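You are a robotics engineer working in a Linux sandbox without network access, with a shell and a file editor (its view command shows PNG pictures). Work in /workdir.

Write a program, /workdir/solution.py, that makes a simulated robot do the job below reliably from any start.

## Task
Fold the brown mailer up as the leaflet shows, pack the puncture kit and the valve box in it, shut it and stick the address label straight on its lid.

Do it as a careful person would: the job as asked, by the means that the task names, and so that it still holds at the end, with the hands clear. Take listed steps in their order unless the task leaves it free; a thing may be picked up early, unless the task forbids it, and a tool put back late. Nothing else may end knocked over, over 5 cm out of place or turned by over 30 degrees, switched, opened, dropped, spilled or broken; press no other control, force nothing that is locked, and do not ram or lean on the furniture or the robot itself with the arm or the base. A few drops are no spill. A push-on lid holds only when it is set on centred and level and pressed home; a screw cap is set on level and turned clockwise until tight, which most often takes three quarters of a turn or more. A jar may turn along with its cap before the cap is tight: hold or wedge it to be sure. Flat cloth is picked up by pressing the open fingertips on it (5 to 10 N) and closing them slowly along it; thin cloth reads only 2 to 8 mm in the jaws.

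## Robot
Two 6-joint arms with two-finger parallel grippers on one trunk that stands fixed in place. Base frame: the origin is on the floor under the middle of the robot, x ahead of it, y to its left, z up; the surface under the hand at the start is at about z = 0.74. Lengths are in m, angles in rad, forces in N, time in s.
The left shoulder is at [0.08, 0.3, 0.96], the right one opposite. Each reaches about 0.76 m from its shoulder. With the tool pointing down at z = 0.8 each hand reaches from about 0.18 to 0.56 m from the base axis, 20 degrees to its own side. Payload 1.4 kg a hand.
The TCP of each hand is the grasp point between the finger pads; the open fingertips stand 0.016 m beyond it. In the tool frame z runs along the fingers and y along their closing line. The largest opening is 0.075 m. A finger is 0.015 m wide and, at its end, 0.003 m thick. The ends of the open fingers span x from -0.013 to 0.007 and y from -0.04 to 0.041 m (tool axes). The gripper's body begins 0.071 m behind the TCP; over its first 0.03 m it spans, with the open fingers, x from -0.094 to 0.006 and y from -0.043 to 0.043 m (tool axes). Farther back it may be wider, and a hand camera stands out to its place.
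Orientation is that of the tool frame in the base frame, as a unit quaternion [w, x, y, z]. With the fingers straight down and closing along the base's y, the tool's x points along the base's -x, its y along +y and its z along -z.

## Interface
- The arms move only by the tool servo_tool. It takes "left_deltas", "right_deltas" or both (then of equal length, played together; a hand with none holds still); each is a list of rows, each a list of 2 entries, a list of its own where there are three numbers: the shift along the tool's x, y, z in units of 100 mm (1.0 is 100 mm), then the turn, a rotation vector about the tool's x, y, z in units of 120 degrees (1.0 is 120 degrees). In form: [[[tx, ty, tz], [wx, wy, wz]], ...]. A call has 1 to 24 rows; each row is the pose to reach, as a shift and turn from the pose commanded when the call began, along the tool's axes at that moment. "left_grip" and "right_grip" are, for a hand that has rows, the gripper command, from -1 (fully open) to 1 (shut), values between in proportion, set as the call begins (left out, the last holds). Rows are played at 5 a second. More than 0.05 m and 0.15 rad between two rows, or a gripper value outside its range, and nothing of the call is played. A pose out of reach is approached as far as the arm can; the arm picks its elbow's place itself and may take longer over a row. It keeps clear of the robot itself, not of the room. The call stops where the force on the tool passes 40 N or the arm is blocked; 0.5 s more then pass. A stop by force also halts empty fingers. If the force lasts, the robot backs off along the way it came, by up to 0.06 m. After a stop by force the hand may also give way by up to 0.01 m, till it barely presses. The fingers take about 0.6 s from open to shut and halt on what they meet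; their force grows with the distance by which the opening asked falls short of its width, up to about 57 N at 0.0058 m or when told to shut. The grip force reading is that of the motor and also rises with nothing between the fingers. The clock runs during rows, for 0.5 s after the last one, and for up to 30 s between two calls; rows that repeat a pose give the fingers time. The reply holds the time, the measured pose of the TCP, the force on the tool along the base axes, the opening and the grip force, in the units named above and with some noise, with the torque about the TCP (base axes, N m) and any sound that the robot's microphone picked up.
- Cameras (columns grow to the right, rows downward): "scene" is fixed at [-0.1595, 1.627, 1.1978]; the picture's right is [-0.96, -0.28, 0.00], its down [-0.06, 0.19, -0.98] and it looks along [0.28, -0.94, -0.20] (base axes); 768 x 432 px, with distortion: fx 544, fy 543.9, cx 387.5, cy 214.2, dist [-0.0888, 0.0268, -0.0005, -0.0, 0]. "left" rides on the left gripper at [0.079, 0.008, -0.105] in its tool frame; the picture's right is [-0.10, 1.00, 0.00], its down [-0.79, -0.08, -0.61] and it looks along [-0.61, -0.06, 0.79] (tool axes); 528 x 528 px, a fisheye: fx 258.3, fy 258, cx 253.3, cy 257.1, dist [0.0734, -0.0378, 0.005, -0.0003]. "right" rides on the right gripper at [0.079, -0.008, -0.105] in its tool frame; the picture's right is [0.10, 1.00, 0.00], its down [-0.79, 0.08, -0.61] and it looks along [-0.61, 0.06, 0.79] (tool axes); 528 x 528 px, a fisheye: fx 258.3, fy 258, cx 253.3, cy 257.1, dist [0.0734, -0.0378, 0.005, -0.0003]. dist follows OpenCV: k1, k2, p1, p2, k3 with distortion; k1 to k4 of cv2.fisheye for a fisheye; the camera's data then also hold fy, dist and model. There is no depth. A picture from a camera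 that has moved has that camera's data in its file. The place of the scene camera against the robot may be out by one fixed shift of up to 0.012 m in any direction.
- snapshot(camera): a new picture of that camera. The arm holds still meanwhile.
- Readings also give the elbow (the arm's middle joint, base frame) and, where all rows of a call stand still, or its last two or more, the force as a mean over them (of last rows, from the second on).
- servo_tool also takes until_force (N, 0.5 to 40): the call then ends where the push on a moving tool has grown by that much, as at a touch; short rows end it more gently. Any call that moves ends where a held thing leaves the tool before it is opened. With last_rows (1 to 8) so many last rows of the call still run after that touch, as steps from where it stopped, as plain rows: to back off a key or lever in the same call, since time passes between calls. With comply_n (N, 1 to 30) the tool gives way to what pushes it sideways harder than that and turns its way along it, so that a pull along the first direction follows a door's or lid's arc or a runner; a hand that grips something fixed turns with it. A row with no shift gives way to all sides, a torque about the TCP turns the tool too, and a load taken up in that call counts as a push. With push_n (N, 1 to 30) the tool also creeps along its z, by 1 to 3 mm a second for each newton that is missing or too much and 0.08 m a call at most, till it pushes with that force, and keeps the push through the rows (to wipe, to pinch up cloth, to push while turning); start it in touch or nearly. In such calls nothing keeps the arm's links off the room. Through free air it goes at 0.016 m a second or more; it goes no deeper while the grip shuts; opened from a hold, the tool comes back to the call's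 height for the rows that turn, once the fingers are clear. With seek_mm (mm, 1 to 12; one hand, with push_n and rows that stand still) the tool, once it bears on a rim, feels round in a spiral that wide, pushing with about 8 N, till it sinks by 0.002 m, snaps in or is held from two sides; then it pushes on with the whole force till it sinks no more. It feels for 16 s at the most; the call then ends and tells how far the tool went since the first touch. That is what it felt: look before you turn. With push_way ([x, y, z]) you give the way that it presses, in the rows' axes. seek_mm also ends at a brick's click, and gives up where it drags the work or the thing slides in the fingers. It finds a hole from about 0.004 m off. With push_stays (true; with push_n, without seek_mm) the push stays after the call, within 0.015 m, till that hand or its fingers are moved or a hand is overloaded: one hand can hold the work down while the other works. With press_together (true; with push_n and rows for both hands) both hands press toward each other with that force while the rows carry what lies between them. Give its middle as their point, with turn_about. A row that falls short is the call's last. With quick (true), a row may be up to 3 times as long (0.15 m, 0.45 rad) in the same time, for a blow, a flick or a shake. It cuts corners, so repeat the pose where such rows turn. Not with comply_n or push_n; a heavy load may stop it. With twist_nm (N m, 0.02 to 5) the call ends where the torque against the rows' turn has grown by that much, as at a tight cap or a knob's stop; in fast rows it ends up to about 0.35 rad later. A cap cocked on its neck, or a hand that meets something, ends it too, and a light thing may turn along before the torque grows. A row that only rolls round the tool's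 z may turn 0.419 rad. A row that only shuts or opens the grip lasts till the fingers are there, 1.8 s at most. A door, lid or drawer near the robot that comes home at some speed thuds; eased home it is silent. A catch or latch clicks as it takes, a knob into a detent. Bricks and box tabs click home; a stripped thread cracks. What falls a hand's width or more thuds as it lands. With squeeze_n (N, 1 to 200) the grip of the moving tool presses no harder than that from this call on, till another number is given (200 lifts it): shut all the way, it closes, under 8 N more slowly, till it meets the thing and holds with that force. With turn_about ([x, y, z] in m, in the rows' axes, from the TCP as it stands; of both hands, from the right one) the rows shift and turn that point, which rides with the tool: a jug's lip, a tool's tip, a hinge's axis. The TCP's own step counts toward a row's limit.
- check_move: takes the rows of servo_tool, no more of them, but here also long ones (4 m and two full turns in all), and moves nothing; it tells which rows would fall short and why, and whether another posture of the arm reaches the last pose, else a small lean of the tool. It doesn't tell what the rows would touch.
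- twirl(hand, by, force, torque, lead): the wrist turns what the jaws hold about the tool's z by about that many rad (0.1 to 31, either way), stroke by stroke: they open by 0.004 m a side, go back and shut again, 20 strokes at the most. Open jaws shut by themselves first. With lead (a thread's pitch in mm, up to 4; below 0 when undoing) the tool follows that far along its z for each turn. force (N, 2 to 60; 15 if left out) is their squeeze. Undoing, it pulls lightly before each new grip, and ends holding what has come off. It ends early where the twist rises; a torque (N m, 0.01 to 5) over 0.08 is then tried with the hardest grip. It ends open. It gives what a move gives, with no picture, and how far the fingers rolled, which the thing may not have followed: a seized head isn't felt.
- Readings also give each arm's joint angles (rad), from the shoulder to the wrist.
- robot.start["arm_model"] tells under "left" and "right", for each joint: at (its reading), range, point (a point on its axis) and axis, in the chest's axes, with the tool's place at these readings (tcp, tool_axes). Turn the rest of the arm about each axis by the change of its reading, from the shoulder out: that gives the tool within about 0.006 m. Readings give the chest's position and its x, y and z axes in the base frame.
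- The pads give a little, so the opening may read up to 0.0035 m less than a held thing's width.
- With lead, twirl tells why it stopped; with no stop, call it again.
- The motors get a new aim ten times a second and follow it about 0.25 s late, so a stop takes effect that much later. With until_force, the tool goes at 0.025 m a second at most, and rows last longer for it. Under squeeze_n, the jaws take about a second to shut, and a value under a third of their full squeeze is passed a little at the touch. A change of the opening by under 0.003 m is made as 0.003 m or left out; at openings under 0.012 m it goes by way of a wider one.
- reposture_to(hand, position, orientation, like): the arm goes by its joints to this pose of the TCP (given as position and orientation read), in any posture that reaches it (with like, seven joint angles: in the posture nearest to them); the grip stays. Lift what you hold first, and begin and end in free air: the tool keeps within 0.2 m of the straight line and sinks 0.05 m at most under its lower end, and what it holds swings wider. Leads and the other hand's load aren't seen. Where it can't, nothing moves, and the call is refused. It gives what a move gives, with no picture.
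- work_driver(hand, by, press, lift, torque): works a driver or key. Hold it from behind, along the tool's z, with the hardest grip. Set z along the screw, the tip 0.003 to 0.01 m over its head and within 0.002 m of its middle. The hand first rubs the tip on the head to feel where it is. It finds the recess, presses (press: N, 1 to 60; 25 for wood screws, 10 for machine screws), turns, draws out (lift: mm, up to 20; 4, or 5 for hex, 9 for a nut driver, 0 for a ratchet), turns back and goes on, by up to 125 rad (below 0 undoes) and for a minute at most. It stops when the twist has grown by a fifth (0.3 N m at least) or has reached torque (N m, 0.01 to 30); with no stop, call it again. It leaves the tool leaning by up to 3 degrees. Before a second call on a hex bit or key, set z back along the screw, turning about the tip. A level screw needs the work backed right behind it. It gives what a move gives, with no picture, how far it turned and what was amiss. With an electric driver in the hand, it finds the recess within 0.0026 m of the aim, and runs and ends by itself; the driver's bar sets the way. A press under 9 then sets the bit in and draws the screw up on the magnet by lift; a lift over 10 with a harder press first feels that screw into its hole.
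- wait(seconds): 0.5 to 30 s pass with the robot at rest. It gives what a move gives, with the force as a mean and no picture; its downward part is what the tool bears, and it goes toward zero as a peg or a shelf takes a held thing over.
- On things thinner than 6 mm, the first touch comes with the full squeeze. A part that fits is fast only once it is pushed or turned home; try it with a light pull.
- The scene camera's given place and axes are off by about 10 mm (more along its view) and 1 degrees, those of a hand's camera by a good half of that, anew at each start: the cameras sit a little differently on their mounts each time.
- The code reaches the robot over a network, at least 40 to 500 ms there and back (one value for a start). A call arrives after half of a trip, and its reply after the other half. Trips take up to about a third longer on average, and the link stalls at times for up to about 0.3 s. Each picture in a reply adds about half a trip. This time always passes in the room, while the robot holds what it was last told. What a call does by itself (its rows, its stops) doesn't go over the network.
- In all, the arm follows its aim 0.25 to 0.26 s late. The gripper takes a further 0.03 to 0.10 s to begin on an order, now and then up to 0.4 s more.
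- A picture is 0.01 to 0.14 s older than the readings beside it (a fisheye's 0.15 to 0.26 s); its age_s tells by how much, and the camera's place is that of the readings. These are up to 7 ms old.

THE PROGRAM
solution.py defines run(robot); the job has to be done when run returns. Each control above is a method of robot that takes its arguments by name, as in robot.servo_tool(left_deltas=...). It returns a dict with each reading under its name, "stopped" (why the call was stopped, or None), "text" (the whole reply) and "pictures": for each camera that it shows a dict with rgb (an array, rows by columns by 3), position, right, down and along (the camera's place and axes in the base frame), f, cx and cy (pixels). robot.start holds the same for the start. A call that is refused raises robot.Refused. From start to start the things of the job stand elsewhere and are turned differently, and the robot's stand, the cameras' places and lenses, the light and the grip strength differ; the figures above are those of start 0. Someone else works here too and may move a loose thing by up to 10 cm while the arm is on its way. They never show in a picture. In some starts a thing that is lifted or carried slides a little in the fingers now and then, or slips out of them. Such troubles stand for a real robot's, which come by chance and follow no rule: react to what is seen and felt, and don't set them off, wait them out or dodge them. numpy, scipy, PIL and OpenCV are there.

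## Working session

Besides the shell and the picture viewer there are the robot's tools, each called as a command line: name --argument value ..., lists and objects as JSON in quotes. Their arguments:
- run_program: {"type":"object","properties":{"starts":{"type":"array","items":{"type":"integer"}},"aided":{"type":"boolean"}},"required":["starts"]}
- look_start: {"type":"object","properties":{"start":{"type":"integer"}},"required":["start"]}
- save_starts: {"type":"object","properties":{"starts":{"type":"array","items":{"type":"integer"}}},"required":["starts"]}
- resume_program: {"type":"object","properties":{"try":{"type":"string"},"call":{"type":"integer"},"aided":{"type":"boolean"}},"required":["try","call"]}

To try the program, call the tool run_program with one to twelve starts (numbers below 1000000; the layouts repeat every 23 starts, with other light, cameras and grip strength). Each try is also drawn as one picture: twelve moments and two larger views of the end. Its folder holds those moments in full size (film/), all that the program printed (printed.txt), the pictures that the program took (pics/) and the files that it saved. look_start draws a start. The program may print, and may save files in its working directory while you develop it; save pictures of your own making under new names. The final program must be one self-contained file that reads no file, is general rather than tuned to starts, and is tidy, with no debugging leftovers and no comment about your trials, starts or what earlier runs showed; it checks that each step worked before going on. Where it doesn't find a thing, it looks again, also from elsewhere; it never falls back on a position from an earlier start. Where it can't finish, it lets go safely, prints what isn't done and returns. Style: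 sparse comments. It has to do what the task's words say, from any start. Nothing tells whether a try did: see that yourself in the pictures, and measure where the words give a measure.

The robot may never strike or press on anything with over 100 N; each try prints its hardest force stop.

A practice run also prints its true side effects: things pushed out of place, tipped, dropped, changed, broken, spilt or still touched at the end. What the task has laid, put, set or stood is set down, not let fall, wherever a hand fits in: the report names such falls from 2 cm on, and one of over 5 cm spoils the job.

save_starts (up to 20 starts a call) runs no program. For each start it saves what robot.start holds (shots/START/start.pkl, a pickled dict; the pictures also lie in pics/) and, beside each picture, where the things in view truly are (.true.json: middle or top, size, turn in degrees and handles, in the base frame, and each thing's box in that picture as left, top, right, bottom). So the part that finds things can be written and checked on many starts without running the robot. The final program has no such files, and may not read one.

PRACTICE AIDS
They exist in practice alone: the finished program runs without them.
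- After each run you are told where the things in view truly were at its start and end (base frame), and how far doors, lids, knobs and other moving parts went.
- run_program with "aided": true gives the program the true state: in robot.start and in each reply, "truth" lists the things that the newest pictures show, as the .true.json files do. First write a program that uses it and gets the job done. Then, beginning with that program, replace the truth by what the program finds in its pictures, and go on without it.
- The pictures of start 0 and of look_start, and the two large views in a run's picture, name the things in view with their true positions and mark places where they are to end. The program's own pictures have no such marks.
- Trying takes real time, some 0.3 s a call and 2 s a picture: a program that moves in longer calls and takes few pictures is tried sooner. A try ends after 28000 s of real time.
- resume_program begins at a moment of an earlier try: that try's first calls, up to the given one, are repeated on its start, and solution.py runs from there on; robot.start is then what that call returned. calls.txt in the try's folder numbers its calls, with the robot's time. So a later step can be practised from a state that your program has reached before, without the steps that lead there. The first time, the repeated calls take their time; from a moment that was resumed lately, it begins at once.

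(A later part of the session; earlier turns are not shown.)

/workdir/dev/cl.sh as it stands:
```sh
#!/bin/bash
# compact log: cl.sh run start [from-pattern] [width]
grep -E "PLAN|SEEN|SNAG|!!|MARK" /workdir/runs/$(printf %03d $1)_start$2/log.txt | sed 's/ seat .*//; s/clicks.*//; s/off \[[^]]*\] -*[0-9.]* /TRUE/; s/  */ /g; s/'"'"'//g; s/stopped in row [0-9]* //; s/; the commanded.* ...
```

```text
truly, parts that move: brown mailer front wall turns from 90 (shut) to 0 (open) degrees: 0 at the start, 0 to 137.9 on the way, 90.2 at the end; brown mailer right front ear turns from 90 (shut) to 0 (open) degrees: -0 at the start, -6.8 to 153.3 on the way, 89.5 at the end; brown mailer left front ear turns from 90 (shut) to 0 (open) degrees: -0 at the start, -6.8 to 151.5 on the way, 89.5 at the end; brown mailer left back ear turns from 90 (shut) to 0 (open) degrees: 0 at the start, -54.1 to 155.8 on the way, 89.5 at the end; brown mailer left lid wing turns from 90 (shut) to 0 (open) degrees: 0 at the start, 0 to 3.8 on the way, 1.2 at the end; brown mailer left inner wall turns from 90 (shut) to 0 (open) degrees: 0 at the start, 0 to 107.8 on the way, 97.8 at the end; brown mailer right outer wall turns from 90 (shut) to 0 (open) degrees: 0 at the start, 0 to 90.5 on the way, 89.5 at the end; brown mailer left wall top turns from 90 (shut) to 0 (open) degrees: 0 at the start, 0 to 98.4 on the way, 81.3 at the end
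FAILED GiveUp("the step 'pack puncture kit' doesn't come off")

start 14: the program ran to its end; ended at 1233 s after 516 calls; force stops 0; side effects: none; picture: runs/079_start14/film.png
truly, at the start (base frame, m): brown mailer middle [0.361, 0.111, 0.741], turned -132.0 degrees; puncture kit middle [0.262, 0.457, 0.748], turned -169.0 degrees; brown mailer inside top [0.364, 0.109, 0.743], turned -132.0 degrees; valve box middle [0.319, 0.336, 0.748], turned 156.0 degrees; address label middle [0.37, -0.273, 0.815], turned -68.0 degrees; brown mailer right wall top middle [0.267, 0.005, 0.741], turned to 0.0 degrees (shut 90.0, open 0.0); brown mailer right outer wall middle [0.287, 0.029, 0.741], turned to 0.0 degrees (shut 90.0, open 0.0); brown mailer right inner wall middle [0.246, -0.017, 0.741], turned to 0.0 degrees (shut 90.0, open 0.0); brown mailer right back ear middle [0.355, -0.027, 0.741], turned to 0.0 degrees (shut 90.0, open 0.0); brown mailer right front ear middle [0.224, 0.09, 0.741], turned to -0.0 degrees (shut 90.0, open 0.0); brown mailer back wall middle [0.428, 0.052, 0.741], turned to -0.0 degrees (shut 90.0, open 0.0); brown mailer left front ear middle [0.367, 0.25, 0.741], turned to -0.0 degrees (shut 90.0, open 0.0); brown mailer front wall middle [0.295, 0.17, 0.741], turned to 0.0 degrees (shut 90.0, open 0.0); brown mailer right lid wing middle [0.433, -0.076, 0.741], turned to 0.0 degrees (shut 90.0, open 0.0); brown mailer lid middle [0.493, -0.006, 0.741], turned to -0.0 degrees (shut 90.0, open 0.0); brown mailer left wall top middle [0.456, 0.217, 0.741], turned to 0.0 degrees (shut 90.0, open 0.0)
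truly, at the end (base frame, m): brown mailer middle [0.419, 0.118, 0.741], turned -104.0 degrees; puncture kit middle [0.262, 0.457, 0.748], turned -169.0 degrees; brown mailer inside top [0.422, 0.117, 0.743], turned -104.0 degrees; valve box middle [0.404, 0.452, 0.748], turned -159.0 degrees; address label middle [0.37, -0.273, 0.815], turned -68.0 degrees; brown mailer right lid wing middle [0.457, 0.013, 0.858], turned to 0.9 degrees (shut 90.0, open 0.0); brown mailer right wall top middle [0.399, 0.04, 0.796], turned to 93.0 degrees (shut 90.0, open 0.0); brown mailer tuck flap middle [0.481, 0.102, 0.94], turned to -0.0 degrees (shut 90.0, open 0.0); brown mailer lid middle [0.48, 0.102, 0.856], turned to -0.2 degrees (shut 90.0, open 0.0); brown mailer right outer wall middle [0.398, 0.037, 0.769], turned to 89.5 degrees (shut 90.0, open 0.0); brown mailer right inner wall middle [0.4, 0.044, 0.769], turned to 86.2 degrees (shut 90.0, open 0.0); brown mailer front wall middle [0.359, 0.133, 0.769], turned to 90.1 degrees (shut 90.0, open 0.0); brown mailer back wall middle [0.478, 0.103, 0.769], turned to 89.4 degrees (shut 90.0, open 0.0); brown mailer left wall top middle [0.438, 0.196, 0.797], turned to 82.3 degrees (shut 90.0, open 0.0); brown mailer left lid wing middle [0.502, 0.192, 0.858], turned to 0.0 degrees (shut 90.0, open 0.0); brown mailer left inner wall middle [0.437, 0.192, 0.77], turned to 96.9 degrees (shut 90.0, open 0.0)
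truly, parts that move: brown mailer right wall top turns from 90 (shut) to 0 (open) degrees: 0 at the start, -0.2 to 99 on the way, 93 at the end; brown mailer right outer wall turns from 90 (shut) to 0 (open) degrees: 0 at the start, 0 to 90.5 on the way, 89.5 at the end; brown mailer right inner wall turns from 90 (shut) to 0 (open) degrees: 0 at the start, -0.1 to 110.2 on the way, 86.2 at the end; brown mailer right back ear turns from 90 (shut) to 0 (open) degrees: 0 at the start, -61.3 to 147.4 on the way, 89.5 at the end; brown mailer right front ear turns from 90 (shut) to 0 (open) degrees: -0 at the start, -8.4 to 161.7 on the way, 89.5 at the end; brown mailer back wall turns from 90 (shut) to 0 (open) degrees: -0 at the start, -0 to 157 on the way, 89.4 at the end; brown mailer left front ear turns from 90 (shut) to 0 (open) degrees: -0 at the start, -8.4 to 154.2 on the way, 89.5 at the end; brown mailer front wall turns from 90 (shut) to 0 (open) degrees: 0 at the start, 0 to 138.7 on the way, 90.1 at the end
FAILED GiveUp("the step 'pack puncture kit' doesn't come off")
```

```bash
cd /workdir/dev; cp -r /workdir/dev /workdir/dev_bak12; for s in 0 1 13 14; do echo == $s; ./cl.sh 79 $s . 150 | tail -4; tac ../runs/079_start$s/log.txt | awk '/MARK/{exit} {print}' | tac | grep -E "try|PLAN" | sort -k6 -n | sed 's/  */ /g' | awk '/PLAN/{print substr($0,1,120); next} {n++; if ($NF<b || n==1) {b=$NF; l=$0}} END{print n, "tries, best", l}'; done
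```

```text
== 0
cal@31 aside puncture kit 5 Prise front 21.8 r =>  0.98 [ 346.9 93.6 -104.6] {front: 9} TRUE{} 
m1@49 aside puncture kit 5 Tilt back -17.5 l
PLAN Tilt back -17.5 left 0/40/30 0/40/30 0/40/30 0/40/30 seat [-54. 96. 7.] (-150, 40, 0)
PLAN aside puncture kit 53 (np.float64(-1.0339722987778759), (180, -15, 0))
2 tries, best  try [375. 160. -45.] lack -5.2
== 1
m14@362 aside valve box 6 =>  0.91 [ 408.7 40.6 -112.5] {back: 89, lid: 3} TRUE{lid: (3, 0), wing_r: (3, 0)} 
m15@389 Pinch tuck 28.8 r =>  0.95 [ 412.3 40.2 -112.6] {back: 82, lid: -1, wing_l: 0} TRUE{top_l: (-2, 0)} 
m16@407 Carry 30.0  =>  0.96 [417.9 38.7 -90.5] {} TRUE{} 
m17@426 Roll inner_r -15.9 r
PLAN Roll inner_r -15.9 right [1, -5, 30] seat [(0, -88), 1, -45]
 tries, best 
== 13
m16@453 Roll inner_l 21.7 l | !! None [heard: click, click] =>  0.96 [411.3 167. -87.8] {front_ear_l: 90, outer_l: 90, top_l: 90, inner_l: 90} TRUE{to
m17@502 Seat top_l 26.4 l =>  0.94 [409.7 167.4 -87.5] {} TRUE{top_r: (90, 93), inner_r: (90, 86), top_l: (90, 81)} 
m18@516 Carry 30.0  =>  0.95 [417.2 13. -88.7] {} TRUE{top_r: (90, 93), inner_r: (90, 86), top_l: (90, 81), inner_l: (90, 98)} 
m19@535 Pack puncture kit -
PLAN Pack puncture kit -16.4 right (0, 35, -12) seat 
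 tries, best 
== 14
m16@433 Roll inner_l 20.1 l | !! None [heard: click, click] =>  0.97 [414.3 158.2 -89.5] {lid: -1, back_ear_l: 90, outer_l: 90, top_l: 90, inner_l: 90
m17@481 Seat top_l 26.3 l =>  0.96 [414. 157.7 -89.4] {} TRUE{top_r: (90, 93), inner_r: (90, 86), top_l: (90, 82)} 
m18@495 Carry 30.0  =>  0.96 [ 418.8 115.5 -104.5] {} TRUE{top_r: (90, 93), inner_r: (90, 86), top_l: (90, 82), inner_l: (90, 97)} 
m19@516 Pack puncture kit -
PLAN Pack puncture kit -34.8 right (180, 35, -12) seat 
 tries, best 
```

```bash
cd /workdir/dev; wc -l *.py; cat build.sh; cat cl.sh; cat e19.py; ls ../runs | tail -15
```

```text
    24 dry.py
    32 e15.py
    38 e16.py
    17 e17.py
    28 e18.py
    14 e19.py
    30 e20.py
    22 fitarm.py
    53 fitcol.py
    45 geo.py
    23 lay.py
    22 meas.py
    48 off.py
    53 p0_dev.py
   381 p1_arm.py
   510 p2_eyes.py
   233 p3_room.py
   232 p4_plan.py
   817 p5_steps.py
   136 p6_survey.py
   415 p7_job.py
    15 pics.py
    18 show.py
    66 vis0.py
    27 vt.py
    36 vw.py
    58 x_common.py
  3393 total
#!/bin/bash
# build.sh main.py [run start mark]
cd /workdir/dev
cat p1_arm.py p0_dev.py p[2-9]_*.py x_common.py $1 > ../solution.py
if [ -n "$2" ]; then f=$(ls ../runs/$(printf %03d $2)_start$3/$4.pkl); echo "RESUME = '$(base64 -w0 $f)'" >> ../solution.py; echo $f; grep -h "MARK $4 " $(dirname $f)/log.txt; fi
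echo "STOP = ${STOP:-99}" >> ../solution.py
python3 -c "import ast;ast.parse(open('../solution.py').read())"
#!/bin/bash
# compact log: cl.sh run start [from-pattern] [width]
grep -E "PLAN|SEEN|SNAG|!!|MARK" /workdir/runs/$(printf %03d $1)_start$2/log.txt | sed 's/ seat .*//; s/clicks.*//; s/off \[[^]]*\] -*[0-9.]* /TRUE/; s/  */ /g; s/'"'"'//g; s/stopped in row [0-9]* //; s/; the commanded.*//' | awk '/^MARK/{m=$2 "@" $3; next} /SEEN/{sub(/SEEN/,""); print m p " =>" $0; p=""; m=""; next} /^PLAN/{p=p " " $2 " " $3 " " ($4 ~ /^\[/ ? "" : $4 " " substr($5,1,1)); next} {p=p " |" substr($0,1,110)} END{print m p}' | awk -v p="${3:-.}" '$0 ~ p {f=1} f' | cut -c1-${4:-220}
def main():
    try:
        if not RESUME: J.persist(J.survey); J.persist(J.calibrate); mark("cal"); J.n = 0
        if not hasattr(J, "stuck"): J.stuck = None
        for _ in range(STOP):
            J.n = getattr(J, "n", 0) + 1
            if J.n > 70 or not J.advance(): break
            mark("m%d" % J.n)
        J.persist(J.let_go); print("done", J.n, J.undone(), J.stuck)
    except Exception as e:
        import traceback; log(traceback.format_exc()); print("FAILED", repr(e))


RESUME = None
078_start6
078_start7
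078_start9
079_start0
079_start1
079_start10
079_start11
079_start12
079_start13
079_start14
079_start2
079_start4
079_start5
079_start6
079_start7
```

```bash
cd /workdir/dev; cat p7_job.py
```

```text
# ---------------------------------------------------------------- the job

# Hand poses (x, y, z, heading, pitch) from which the table is seen, as for the left hand.
TOURS = (((0.27, 0.34, 0.97, 0, 0), (0.33, 0.33, 1.03, 0, 15), (0.42, 0.2, 1.04, -20, 35), (0.36, 0.05, 1.0, -35, 20)),
         ((0.28, 0.46, 0.94, 30, 0), (0.43, 0.42, 0.96, 10, 15), (0.45, 0.12, 0.96, -30, 25), (0.3, 0.14, 0.95, -40, 0)))


class Hands:
    """Moves and looks in the mailer's frame."""

    def __init__(self, robot):
        self.body = Body(robot)
        self.eyes = Eyes(self.body)
        self.room = Room(self.body, self.eyes)

    @property
    def state(self):
        return self.eyes.x[:STATE].copy()

    def look(self, arm, reaches=(12, 8, 5, 3, 3)):
        """Refine the belief by a picture, which is to show the mailer where it is believed."""
        view, before = self.room.set_off(self.eyes.view(arm)), self.state
        share = self.eyes.fit([view], reaches)
        report(self, share, [view])  # DEV
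        if share < MATCH:
            belief = self.eyes.x.copy(), self.eyes.P.copy()
            self.eyes.search([view], before)
            share = self.eyes.fit([view], reaches[-3:])
            report(self, share, [view])  # DEV
            if share < MATCH + 0.15 or view.expected.sum() < 40:
                self.eyes.adopt(*belief)
            elif travel(before[:3], self.state[:3]) > 0.02:
                raise Moved("mailer")
        return view

    def follow(self, arm, keys, speed, grip=None, **options):
        path = [(*placed(key, self.state), key.push @ rz(-self.state[2])) for key in keys]
        self.body.play({arm: path}, speed, {arm: 1 - 2 * keys[0].gap / WIDE if grip is None else grip}, **options)

    def bear(self, arm, keys, speed=0.05, most=20):
        """Follow the keys against a resistance, pushing harder or softer than they say as it turns out to need."""
        extra = 0
        for key in keys:
            force = np.clip(norm(key.push[0]) + extra, 0.01, most)
            self.follow(arm, [key._replace(push=key.push * force / norm(key.push[0]))], speed)
            extra = force + np.clip(0.8 * arm.shortfall(unit(arm.push[0])), -3, 3) - norm(key.push[0])
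            log("    bear %.1f" % force)  # DEV

    def squeeze(self, arm, force, gap=0):
        for limit in (force, 1.5 * force):
            self.body.play({arm: [(*arm.aim, arm.push)]}, grips={arm: 1 - 2 * gap * MM / WIDE}, rest=8, squeeze_n=limit)
            if gap or arm.squeeze > force / 2:
                break

    def unclasp(self, arm, gap):
        arm.cargo = None
        self.body.play({arm: [(*arm.aim, arm.push)]}, grips={arm: 1 - 2 * gap * MM / WIDE}, rest=3, squeeze_n=200)

    def dwell(self, seconds):
        self.body.take(self.body.robot.wait(seconds=seconds))

    def approach(self, arm, key):
        """Bring the hand to a key in free air, and set it right by a look from there."""
        self.room.go(arm, *placed(key, self.state), key.gap)
        self.body.settle(arm)
        view = self.look(arm)
        self.follow(arm, [key], 0.03)
        self.body.settle(arm)
        return view

    def bring(self, arm, key, speed):
        """Take what the hand carries to a key over the mailer, even if that is moved meanwhile."""
        for _ in range(3):
            self.room.go(arm, *placed(key, self.state), speed=speed)
            self.body.settle(arm)
            with suppress(Moved):
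                return self.look(arm)
        raise Moved("mailer")

    def park(self, arm):
        if norm(arm.aim[0] - self.room.home(arm)[0]) > 0.02:
            self.room.go(arm, *self.room.home(arm))
        if arm.adrift:
            self.body.resync(arm)

    def leave(self, arm, by=20 * MM * UP):
        """Take the push off and draw the hand back, as far as there is room."""
        tip, R = arm.aim
        tips = tip + np.linspace(1, 0, 6)[:, None] * by
        q = inverse(arm.side, tips, R)
        room = np.minimum(leeway(q), (SHELF.distance(balls(arm.side, q, arm.gap)) - SHELF_MARGIN - RADII).min(-1))
        self.body.play({arm: [(tip, R), (tips[np.argmax(room >= min(room[-1], 0))], R)]}, 0.05)
        self.eyes.moved(2 * MM, 1)

    def tour(self, looks):
        views = []
        for arm in self.body.arms:
            self.park(self.room.other(arm))
            for x, y, z, heading, pitch in looks:
                pose = vec(x, y * arm.side, z), tool(heading * arm.side, pitch)
                if self.room.clearance(arm, inverse(arm.side, *pose), WIDE) > 0.03:
                    self.room.go(arm, *pose, WIDE, 0.2)
                    views.append(self.eyes.view(arm))
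        return views

    def seek(self, name, find, views=()):
        """Find a thing in the views, or else in new ones."""
        found = find(views) if views else None
        for looks in TOURS[bool(views):]:
            if found is None:
                found = find(self.tour(looks))
        if found is None:
            raise GiveUp(f"the {name} is nowhere to be seen")
        return found

    def lookout(self, arm, known):
        """The hand's pose from which a picture would add most to what is known, and what would then be known."""
        shape, view = self.eyes.shape, copy(self.eyes.lens[arm])
        middles = np.array([contour.mean(0) for contour in shape.contours])
        doubt = np.diag(self.eyes.P)[2:STATE - 1] + 1e-4
        target = (middles.mean(0) + doubt @ middles / doubt.sum()) / 2
        R = np.vstack([TILTS] * 3)
        tips = target - np.repeat((0.24, 0.3, 0.36), len(TILTS))[:, None] * R[..., 2] - R @ arm.mount[0]
        q = inverse(arm.side, tips, R)
        some = np.flatnonzero(leeway(q) > 0.1)
        options = [(-np.inf, self.room.home(arm), known)]
        for k in self.room.chance.permutation(some[self.room.clearance(arm, q[some], arm.gap) > 0.05])[:60]:
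            view.p, view.R = tips[k] + R[k] @ arm.mount[0], R[k] @ arm.mount[1]
            then = known + self.eyes.telling(self.room.set_off(view, hide=False))
            worth = np.linalg.slogdet(np.eye(STATE) + self.eyes.P[:STATE, :STATE] @ then)[1]
            options.append((worth - 0.4 * np.abs(q[k] - arm.q).max(), (tips[k], R[k]), then))
        return max(options, key=lambda option: option[0])[1:]

    def inspect(self, before):
        """Look the mailer over with both hands' cameras, from more places if need be; before is its state at the last time."""
        views, known = [], 0
        for attempt in range(3):
            for arm in sorted(self.body.arms, key=lambda arm: -norm(arm.aim[0] - self.room.home(arm)[0])):
                self.park(self.room.other(arm))
                pose, known = self.lookout(arm, known)
                self.room.go(arm, *pose, speed=0.18)
                views.append(self.room.set_off(self.eyes.view(arm)))
            share = self.eyes.recognise(views, before, wide=attempt > 0)
            sync(self, before, share)  # DEV
            if share > 0.7 - 0.07 * attempt:
                self.eyes.former = None
                return views
        raise GiveUp("the mailer doesn't look as it should")


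class Job(Hands):
    def __init__(self, robot):
        super().__init__(robot)
        self.label, self.stuck, self.packed = None, None, {}
        self.tries, self.done, self.angles = Counter(), set(), {}
        self.goal, self.shifts, self.snags = None, 0, 0

    def find_mailer(self, views):
        for pose in blank_poses(views):
            self.eyes.moved(0.02, 5, pose)
            share = self.eyes.fit(views, (30, 22, 16, 10, 6, 4, 3))
            report(self, share)  # DEV
            if share > MATCH:
                return pose

    def survey(self):
        views = self.tour(TOURS[0])
        self.seek("mailer", self.find_mailer, views)
        self.room.table, leaflet = find_table(views, self.eyes.shape)
        if leaflet:
            self.room.blocks["leaflet"] = leaflet
        self.locate("label", views)
        for name in BOXES:
            self.locate(name, views)

    def locate(self, name, views=()):
        if name == "label":
            self.label = label = self.seek(name, partial(find_label, table=self.room.table), views)
            self.room.blocks["feeder"] = Block(*label.centre[:2] + 0.016 * rz(label.yaw)[:2, 1], label.yaw, (0.125, 0.148, 0.08))
        else:
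            self.room.blocks[name] = self.seek(name, partial(find_box, name=name, table=self.room.table), views)

    def calibrate(self):
        """Look at the flat blank from close by, with the hands turned this way and that."""
        for arm in self.body.arms[::-1]:
            self.park(self.room.other(arm))
            side, middle = vec(1, arm.side, 1), self.eyes.shape.at("base", 0, 40)
            for offset, turn in (((0.05, 0.08, 0.1), (-70, 15, 0)), ((0, 0.05, 0.09), (20, 20, -20)), ((0, 0.02, 0.05), (-40, 20, 0))):
                R = tool(*turn * vec(arm.side, 1, arm.side))
                tips = np.linspace(middle + side * offset, side * (0.4, 0.2, TABLE + offset[2]), 20)
                q = inverse(arm.side, tips, np.array([R] * 20))
                fine = (leeway(q) > 0.1) & (self.room.clearance(arm, q, 0.0) > 0.02)
                if fine.any():
                    self.room.go(arm, tips[fine.argmax()], R, 0.0)
                    self.look(arm, (20, 14, 8, 5, 3, 3))

    def put_aside(self, name, floor, way):
        """Set a box down where it is farthest out of the way, and easy to take up later."""
        block, others = self.room.blocks[name], self.room.without(name).blocks.values()
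        spots = []
        for x, y in product(np.arange(0.28, 0.58, 0.025), np.arange(0.3, 0.54, 0.025)):
            spot = Block(x, y, np.arctan2(y - 0.3, x), 2 * block.half)
            outline = spot.outline()
            ease = min(floor.distance(way, outline).min() - 0.02, self.room.on_table(outline).min() - 0.01,
                       *[other.distance(outline).min() - 0.02 for other in others])
            cost = 0.03 * max(0.48 - y, 0) + 0.06 * max(abs(x - 0.42) - 0.06, 0) + 0.5 * max(0.015 - ease, 0)
            if ease > 0:
                spots.append(Move.spot(self.state, *spot.pose, cost))
        spots.sort(key=lambda spot: spot[2])
        plan = Move(self.state, name, block, spots[:16], Move.LIFT, (-15, 0, 15, 30)).best(self.room, self.state) if spots else None
        log("PLAN aside", name, len(spots), plan and (plan.score * 1e3, plan.way and plan.way[1:]))  # DEV
        if not plan or plan.score < 0:
            return False
        plan.step.perform(self, *plan[2:])
        return True

    def shift(self, way):
        """Take the mailer as far along the way as one grip allows."""
        kind = Carry if self.eyes.angle("front") > 60 > self.eyes.angle("lid") else Slide
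        options = []
        for share in (1, 0.7, 0.5, 0.35, 0.2):
            options.append(kind(self.room, self.state, way[:max(int(share * len(way)), 2)]))
            if options[-1].score > 0.014:
                break
        best = max(options, key=lambda option: option.score + 0.01 * travel(way[0], option.poses[-1]))
        log("PLAN", kind.__name__, "%.1f" % (best.score * 1e3), way[0] * (1e3, 1e3, deg(1)), best.poses[-1] * (1e3, 1e3, deg(1)), len(best.poses), len(way))  # DEV
        if best.score > 0:
            best.do(self)
        return best.score > 0

    def make_room(self, steps):
        """Shift the mailer, or a box that is in its way, if that gives the steps room that they lack."""
        self.shifts += 1
        if self.shifts > 8 or lack_of_room(steps, self.room, self.state, 4 * MM) <= (0 if self.goal is None else 3 * MM):
            return False
        floor = Floor(self.room.without(*BOXES), self.state)
        self.goal = floor.place_for(steps) if self.goal is None else self.goal
        way = floor.way_to(self.goal) if travel(floor.start, self.goal) > 0.008 else floor.start[None]
        room = {name: floor.distance(way, self.room.blocks[name].outline()).min() for name in BOXES if name not in self.packed}
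        nearest = min(room, key=room.get, default=None)
        if nearest and (room[nearest] < 0.02 and len(way) > 1 or room[nearest] < 0.07 and
                        lack_of_room(steps, self.room, way[-1]) > max(lack_of_room(steps, floor.room, way[-1]), 0) + 3 * MM):
            return self.put_aside(nearest, floor, way)
        return len(way) > 1 and self.shift(way)

    def perform(self, step):
        plan, self.goal, self.shifts = step.best(self.room, self.state), None, 0
        title, step = step.title, plan.step
        self.tries[title] += 1
        log("PLAN", type(step).__name__, step.name, "%.1f" % (plan.score * 1e3), plan.arm and plan.arm.name, describe(plan))  # DEV
        if self.tries[title] > 5 or plan.score < -5 * MM:
            raise GiveUp(f"the step '{title}' doesn't come off")
        clicks = self.body.clicks
        try:
            step.perform(self, *plan[2:])
        except Snag:
            for name in step.after:
                self.eyes.loosen(name, 30)
            raise
        finally:
            if self.body.clicks > clicks and isinstance(step, (Roll, Seat)):
                self.eyes.fix("front", "back", *[name + step.name[-2:] for name in ("outer", "top", "inner", "front_ear", "back_ear")])
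        self.done.add(title)
        self.angles[title] = step.angle

    def overbend(self, title, angle, rest, most):
        """How far to bend a crease so that it springs back to rest: further, if the last time left it a little short."""
        short = rest - self.eyes.angle(title.split()[1])
        return min(self.angles.get(title, angle) + (title in self.done and 0 < short < 25) * min(short / 0.6, 12), most)

    def rolled(self, end):
        outer, top, inner = (self.eyes.angle(name + end) for name in ("outer", "top", "inner"))
        return outer > 78 and outer + top + inner > 250

    def fold_walls(self):
        state, angle, bend = self.state, self.eyes.angle, self.overbend
        if angle("back") < 24 or angle("front") < 7:
            prised = bent(state, front=max(10, angle("front")))
            tilted = bent(prised, back=max(35, angle("back")))
            return ([Prise(state, bend("prise front", 28, 11, 45))] * int(angle("front") < 7)
                    + [Tilt(prised, bend("tilt back", 82, 34, 90))] * int(angle("back") < 24)
                    + [Front(tilted, 140), Back(bent(tilted, front=82), 155)])
        if angle("front") < 60 and max(angle("front_ear_l"), angle("front_ear_r")) < 30:
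            return [Front(state, bend("front front", 140, 80, 155))]
        if angle("back") < 88 - 3 * self.tries["back back"] and max(angle("back_ear_l"), angle("back_ear_r")) < 30:
            return [Back(state, bend("back back", 155, 90, 164))]
        for name in ("front_ear_l", "front_ear_r", "back_ear_l", "back_ear_r"):
            if angle(name) < 75:
                return [Ear(state, name, bend("ear " + name, 150, 88, 160))]

    def roll_sides(self):
        state, lid, back = self.state, self.eyes.angle("lid"), self.eyes.angle("back")
        for end, other in (("_r", "_l"), ("_l", "_r")):
            if not self.rolled(end):
                # The side has to pass in front of the lid's wing, and over the back wall's ear.
                if lid > 3 + 2 * (self.tries["pinch tuck"] - self.tries["roll inner" + end]):
                    return [Pinch([state], "tuck", [(x, 256) for x in (-20, 0, 20)], wall="lid", angle=-12)]
                allowed = 2 * self.tries["pinch back_ear_r"]
                if not 84 - allowed < back < 93.5 - lid + allowed and not self.rolled(other):
                    return [Either(*[Pinch([state], "back_ear" + e, [(s * 110, 82), (s * 118, 82)], wall="back", angle=92 - max(lid, 0) if back < 88 else 85)
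                                     for s, e in ((1, "_r"), (-1, "_l"))])]
                return [Roll(state, end)]
            if "seat top" + end not in self.done:
                return [Seat(state, end)]
            if "top" + end not in self.eyes.fixed and self.tries["roll inner" + end] < 4:
                return [Roll(state, end)]

    def pack_boxes(self):
        for name in BOXES:
            if name not in self.packed:
                x = [place - np.sign(place) * 58 for place in self.packed.values()] + [29]
                return [Pack(self.state, name, self.room.blocks[name], np.clip(x[0], -36, 36))]

    def shut_lid(self):
        state, angle = self.state, self.eyes.angle
        if angle("lid") < 30:
            for name in ("wing_r", "wing_l"):
                if angle(name) < 91 - 2 * self.tries["wing " + name]:
                    return [Wing(state, name, self.overbend("wing " + name, 158, 95, 164))]
            if angle("tuck") < 35:
                return [Crease(state, 92)]
        if angle("lid") < 72:
            return [Shut(state), Label(bent(state, lid=90, tuck=90), self.label)]
        if "dab lid" not in self.done or angle("lid") < 84 - 3 * self.tries["dab lid"]:
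            return [Dab(state, "lid", [(0, -45)], 10, 70)]

    def stick_label(self):
        if self.stuck is None:
            return [Label(self.state, self.label)]
        if "dab label" not in self.done:
            x, y, yaw = self.stuck
            return [Dab(self.state, "label", [(x, y) + along * polar(deg(yaw) + 90) for along in (48, 29, 10, -10, -29, -48)], 8, 44)]

    def next_steps(self):
        """The leaflet's next step by how the mailer lies now, followed by others that are to have room in the same place."""
        if self.eyes.angle("rock") > 8:
            return [Flatten(self.state)]
        sides_up = self.rolled("_r") or self.rolled("_l")
        return (not sides_up and self.fold_walls()) or self.roll_sides() or self.pack_boxes() or self.shut_lid() or self.stick_label()

    def take_stock(self, before):
        """See how the mailer and the boxes lie."""
        for name in NAMES[1:]:
            hidden = name in ("tuck", "wing_r", "wing_l") and self.eyes.angle("lid") > 80
            self.eyes.loosen(name, 0.5 if hidden else 6 if self.eyes.angle(name) > 5 else 2)
        views = self.inspect(before)
        for name in BOXES:
            if name not in self.packed:
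                seen = find_box(views, name, self.room.table)
                if name not in self.room.blocks or seen and norm(seen.centre - self.room.blocks[name].centre) > 0.02:
                    self.locate(name, views)
                x, y, _ = rz(-self.state[2]) @ (self.room.blocks[name].centre - self.eyes.shape.t[0]) / MM
                if self.rolled("_r") and self.rolled("_l") and abs(x) < 55 and abs(y) < 40:
                    self.packed[name] = x
                    del self.room.blocks[name]
        if self.tries["label label"] and self.stuck is None:
            self.stuck = label_on_lid(views, self.state)

    def let_go(self):
        """Put back what the hands carry, open them where they are, and draw them back."""
        for arm in sorted(self.body.arms, key=lambda arm: not arm.adrift):
            if arm.cargo is not None and arm.gap > 0.02:
                tip, R = arm.taken
                self.room.go(arm, tip + 0.02 * UP, R)
                self.body.play({arm: [(tip, R, wrench(-2 * UP))]}, 0.03)
                self.unclasp(arm, 75)
            if norm(arm.aim[0] - self.room.home(arm)[0]) > 0.02:
                self.unclasp(arm, arm.gap / MM + 14 if arm.grip > 0.9 and arm.gap > MM or arm.cargo is not None else arm.gap / MM)
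                if self.room.clearance(arm, inverse(arm.side, *arm.aim), arm.gap) < 0.01:
                    self.leave(arm, -0.035 * arm.aim[1][:, 2])
        for arm in self.body.arms:
            self.park(arm)

    def recover(self, snag):
        print("trying again:", type(snag).__name__.lower(), snag)
        log("SNAG", type(snag).__name__, snag)  # DEV
        self.snags += not isinstance(snag, Moved)
        self.let_go()
        if isinstance(snag, Missing):
            self.room.blocks.pop(str(snag), None)
            self.locate(str(snag))

    def persist(self, action, snag=None):
        for _ in range(5):
            try:
                if snag:
                    self.recover(snag)
                return action()
            except Snag as another:
                snag = another
        raise GiveUp(f"the arms can't get on ({snag})")

    def advance(self):
        """Take one step on; False when none is left."""
        before, steps, snag = self.state, self.next_steps(), None
        if not steps:
            return False
        self.room.whim = 3 * MM * (self.snags + self.tries[steps[0].title])
        try:
            if not self.make_room(steps):
                self.perform(steps[0])
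            self.snags = 0
        except Snag as trouble:
            snag = trouble
        self.persist(partial(self.take_stock, before), snag)
        return True

    def undone(self):
        parts = {"the mailer isn't folded": self.rolled("_r") and self.rolled("_l"),
                 **{f"the {name} isn't packed": name in self.packed for name in BOXES},
                 "the lid isn't shut": "dab lid" in self.done and self.eyes.angle("lid") >= 72,
                 "the label isn't stuck on straight": "dab label" in self.done and abs(self.stuck[2]) < rad(5)}
        return [part for part, done in parts.items() if not done]
```

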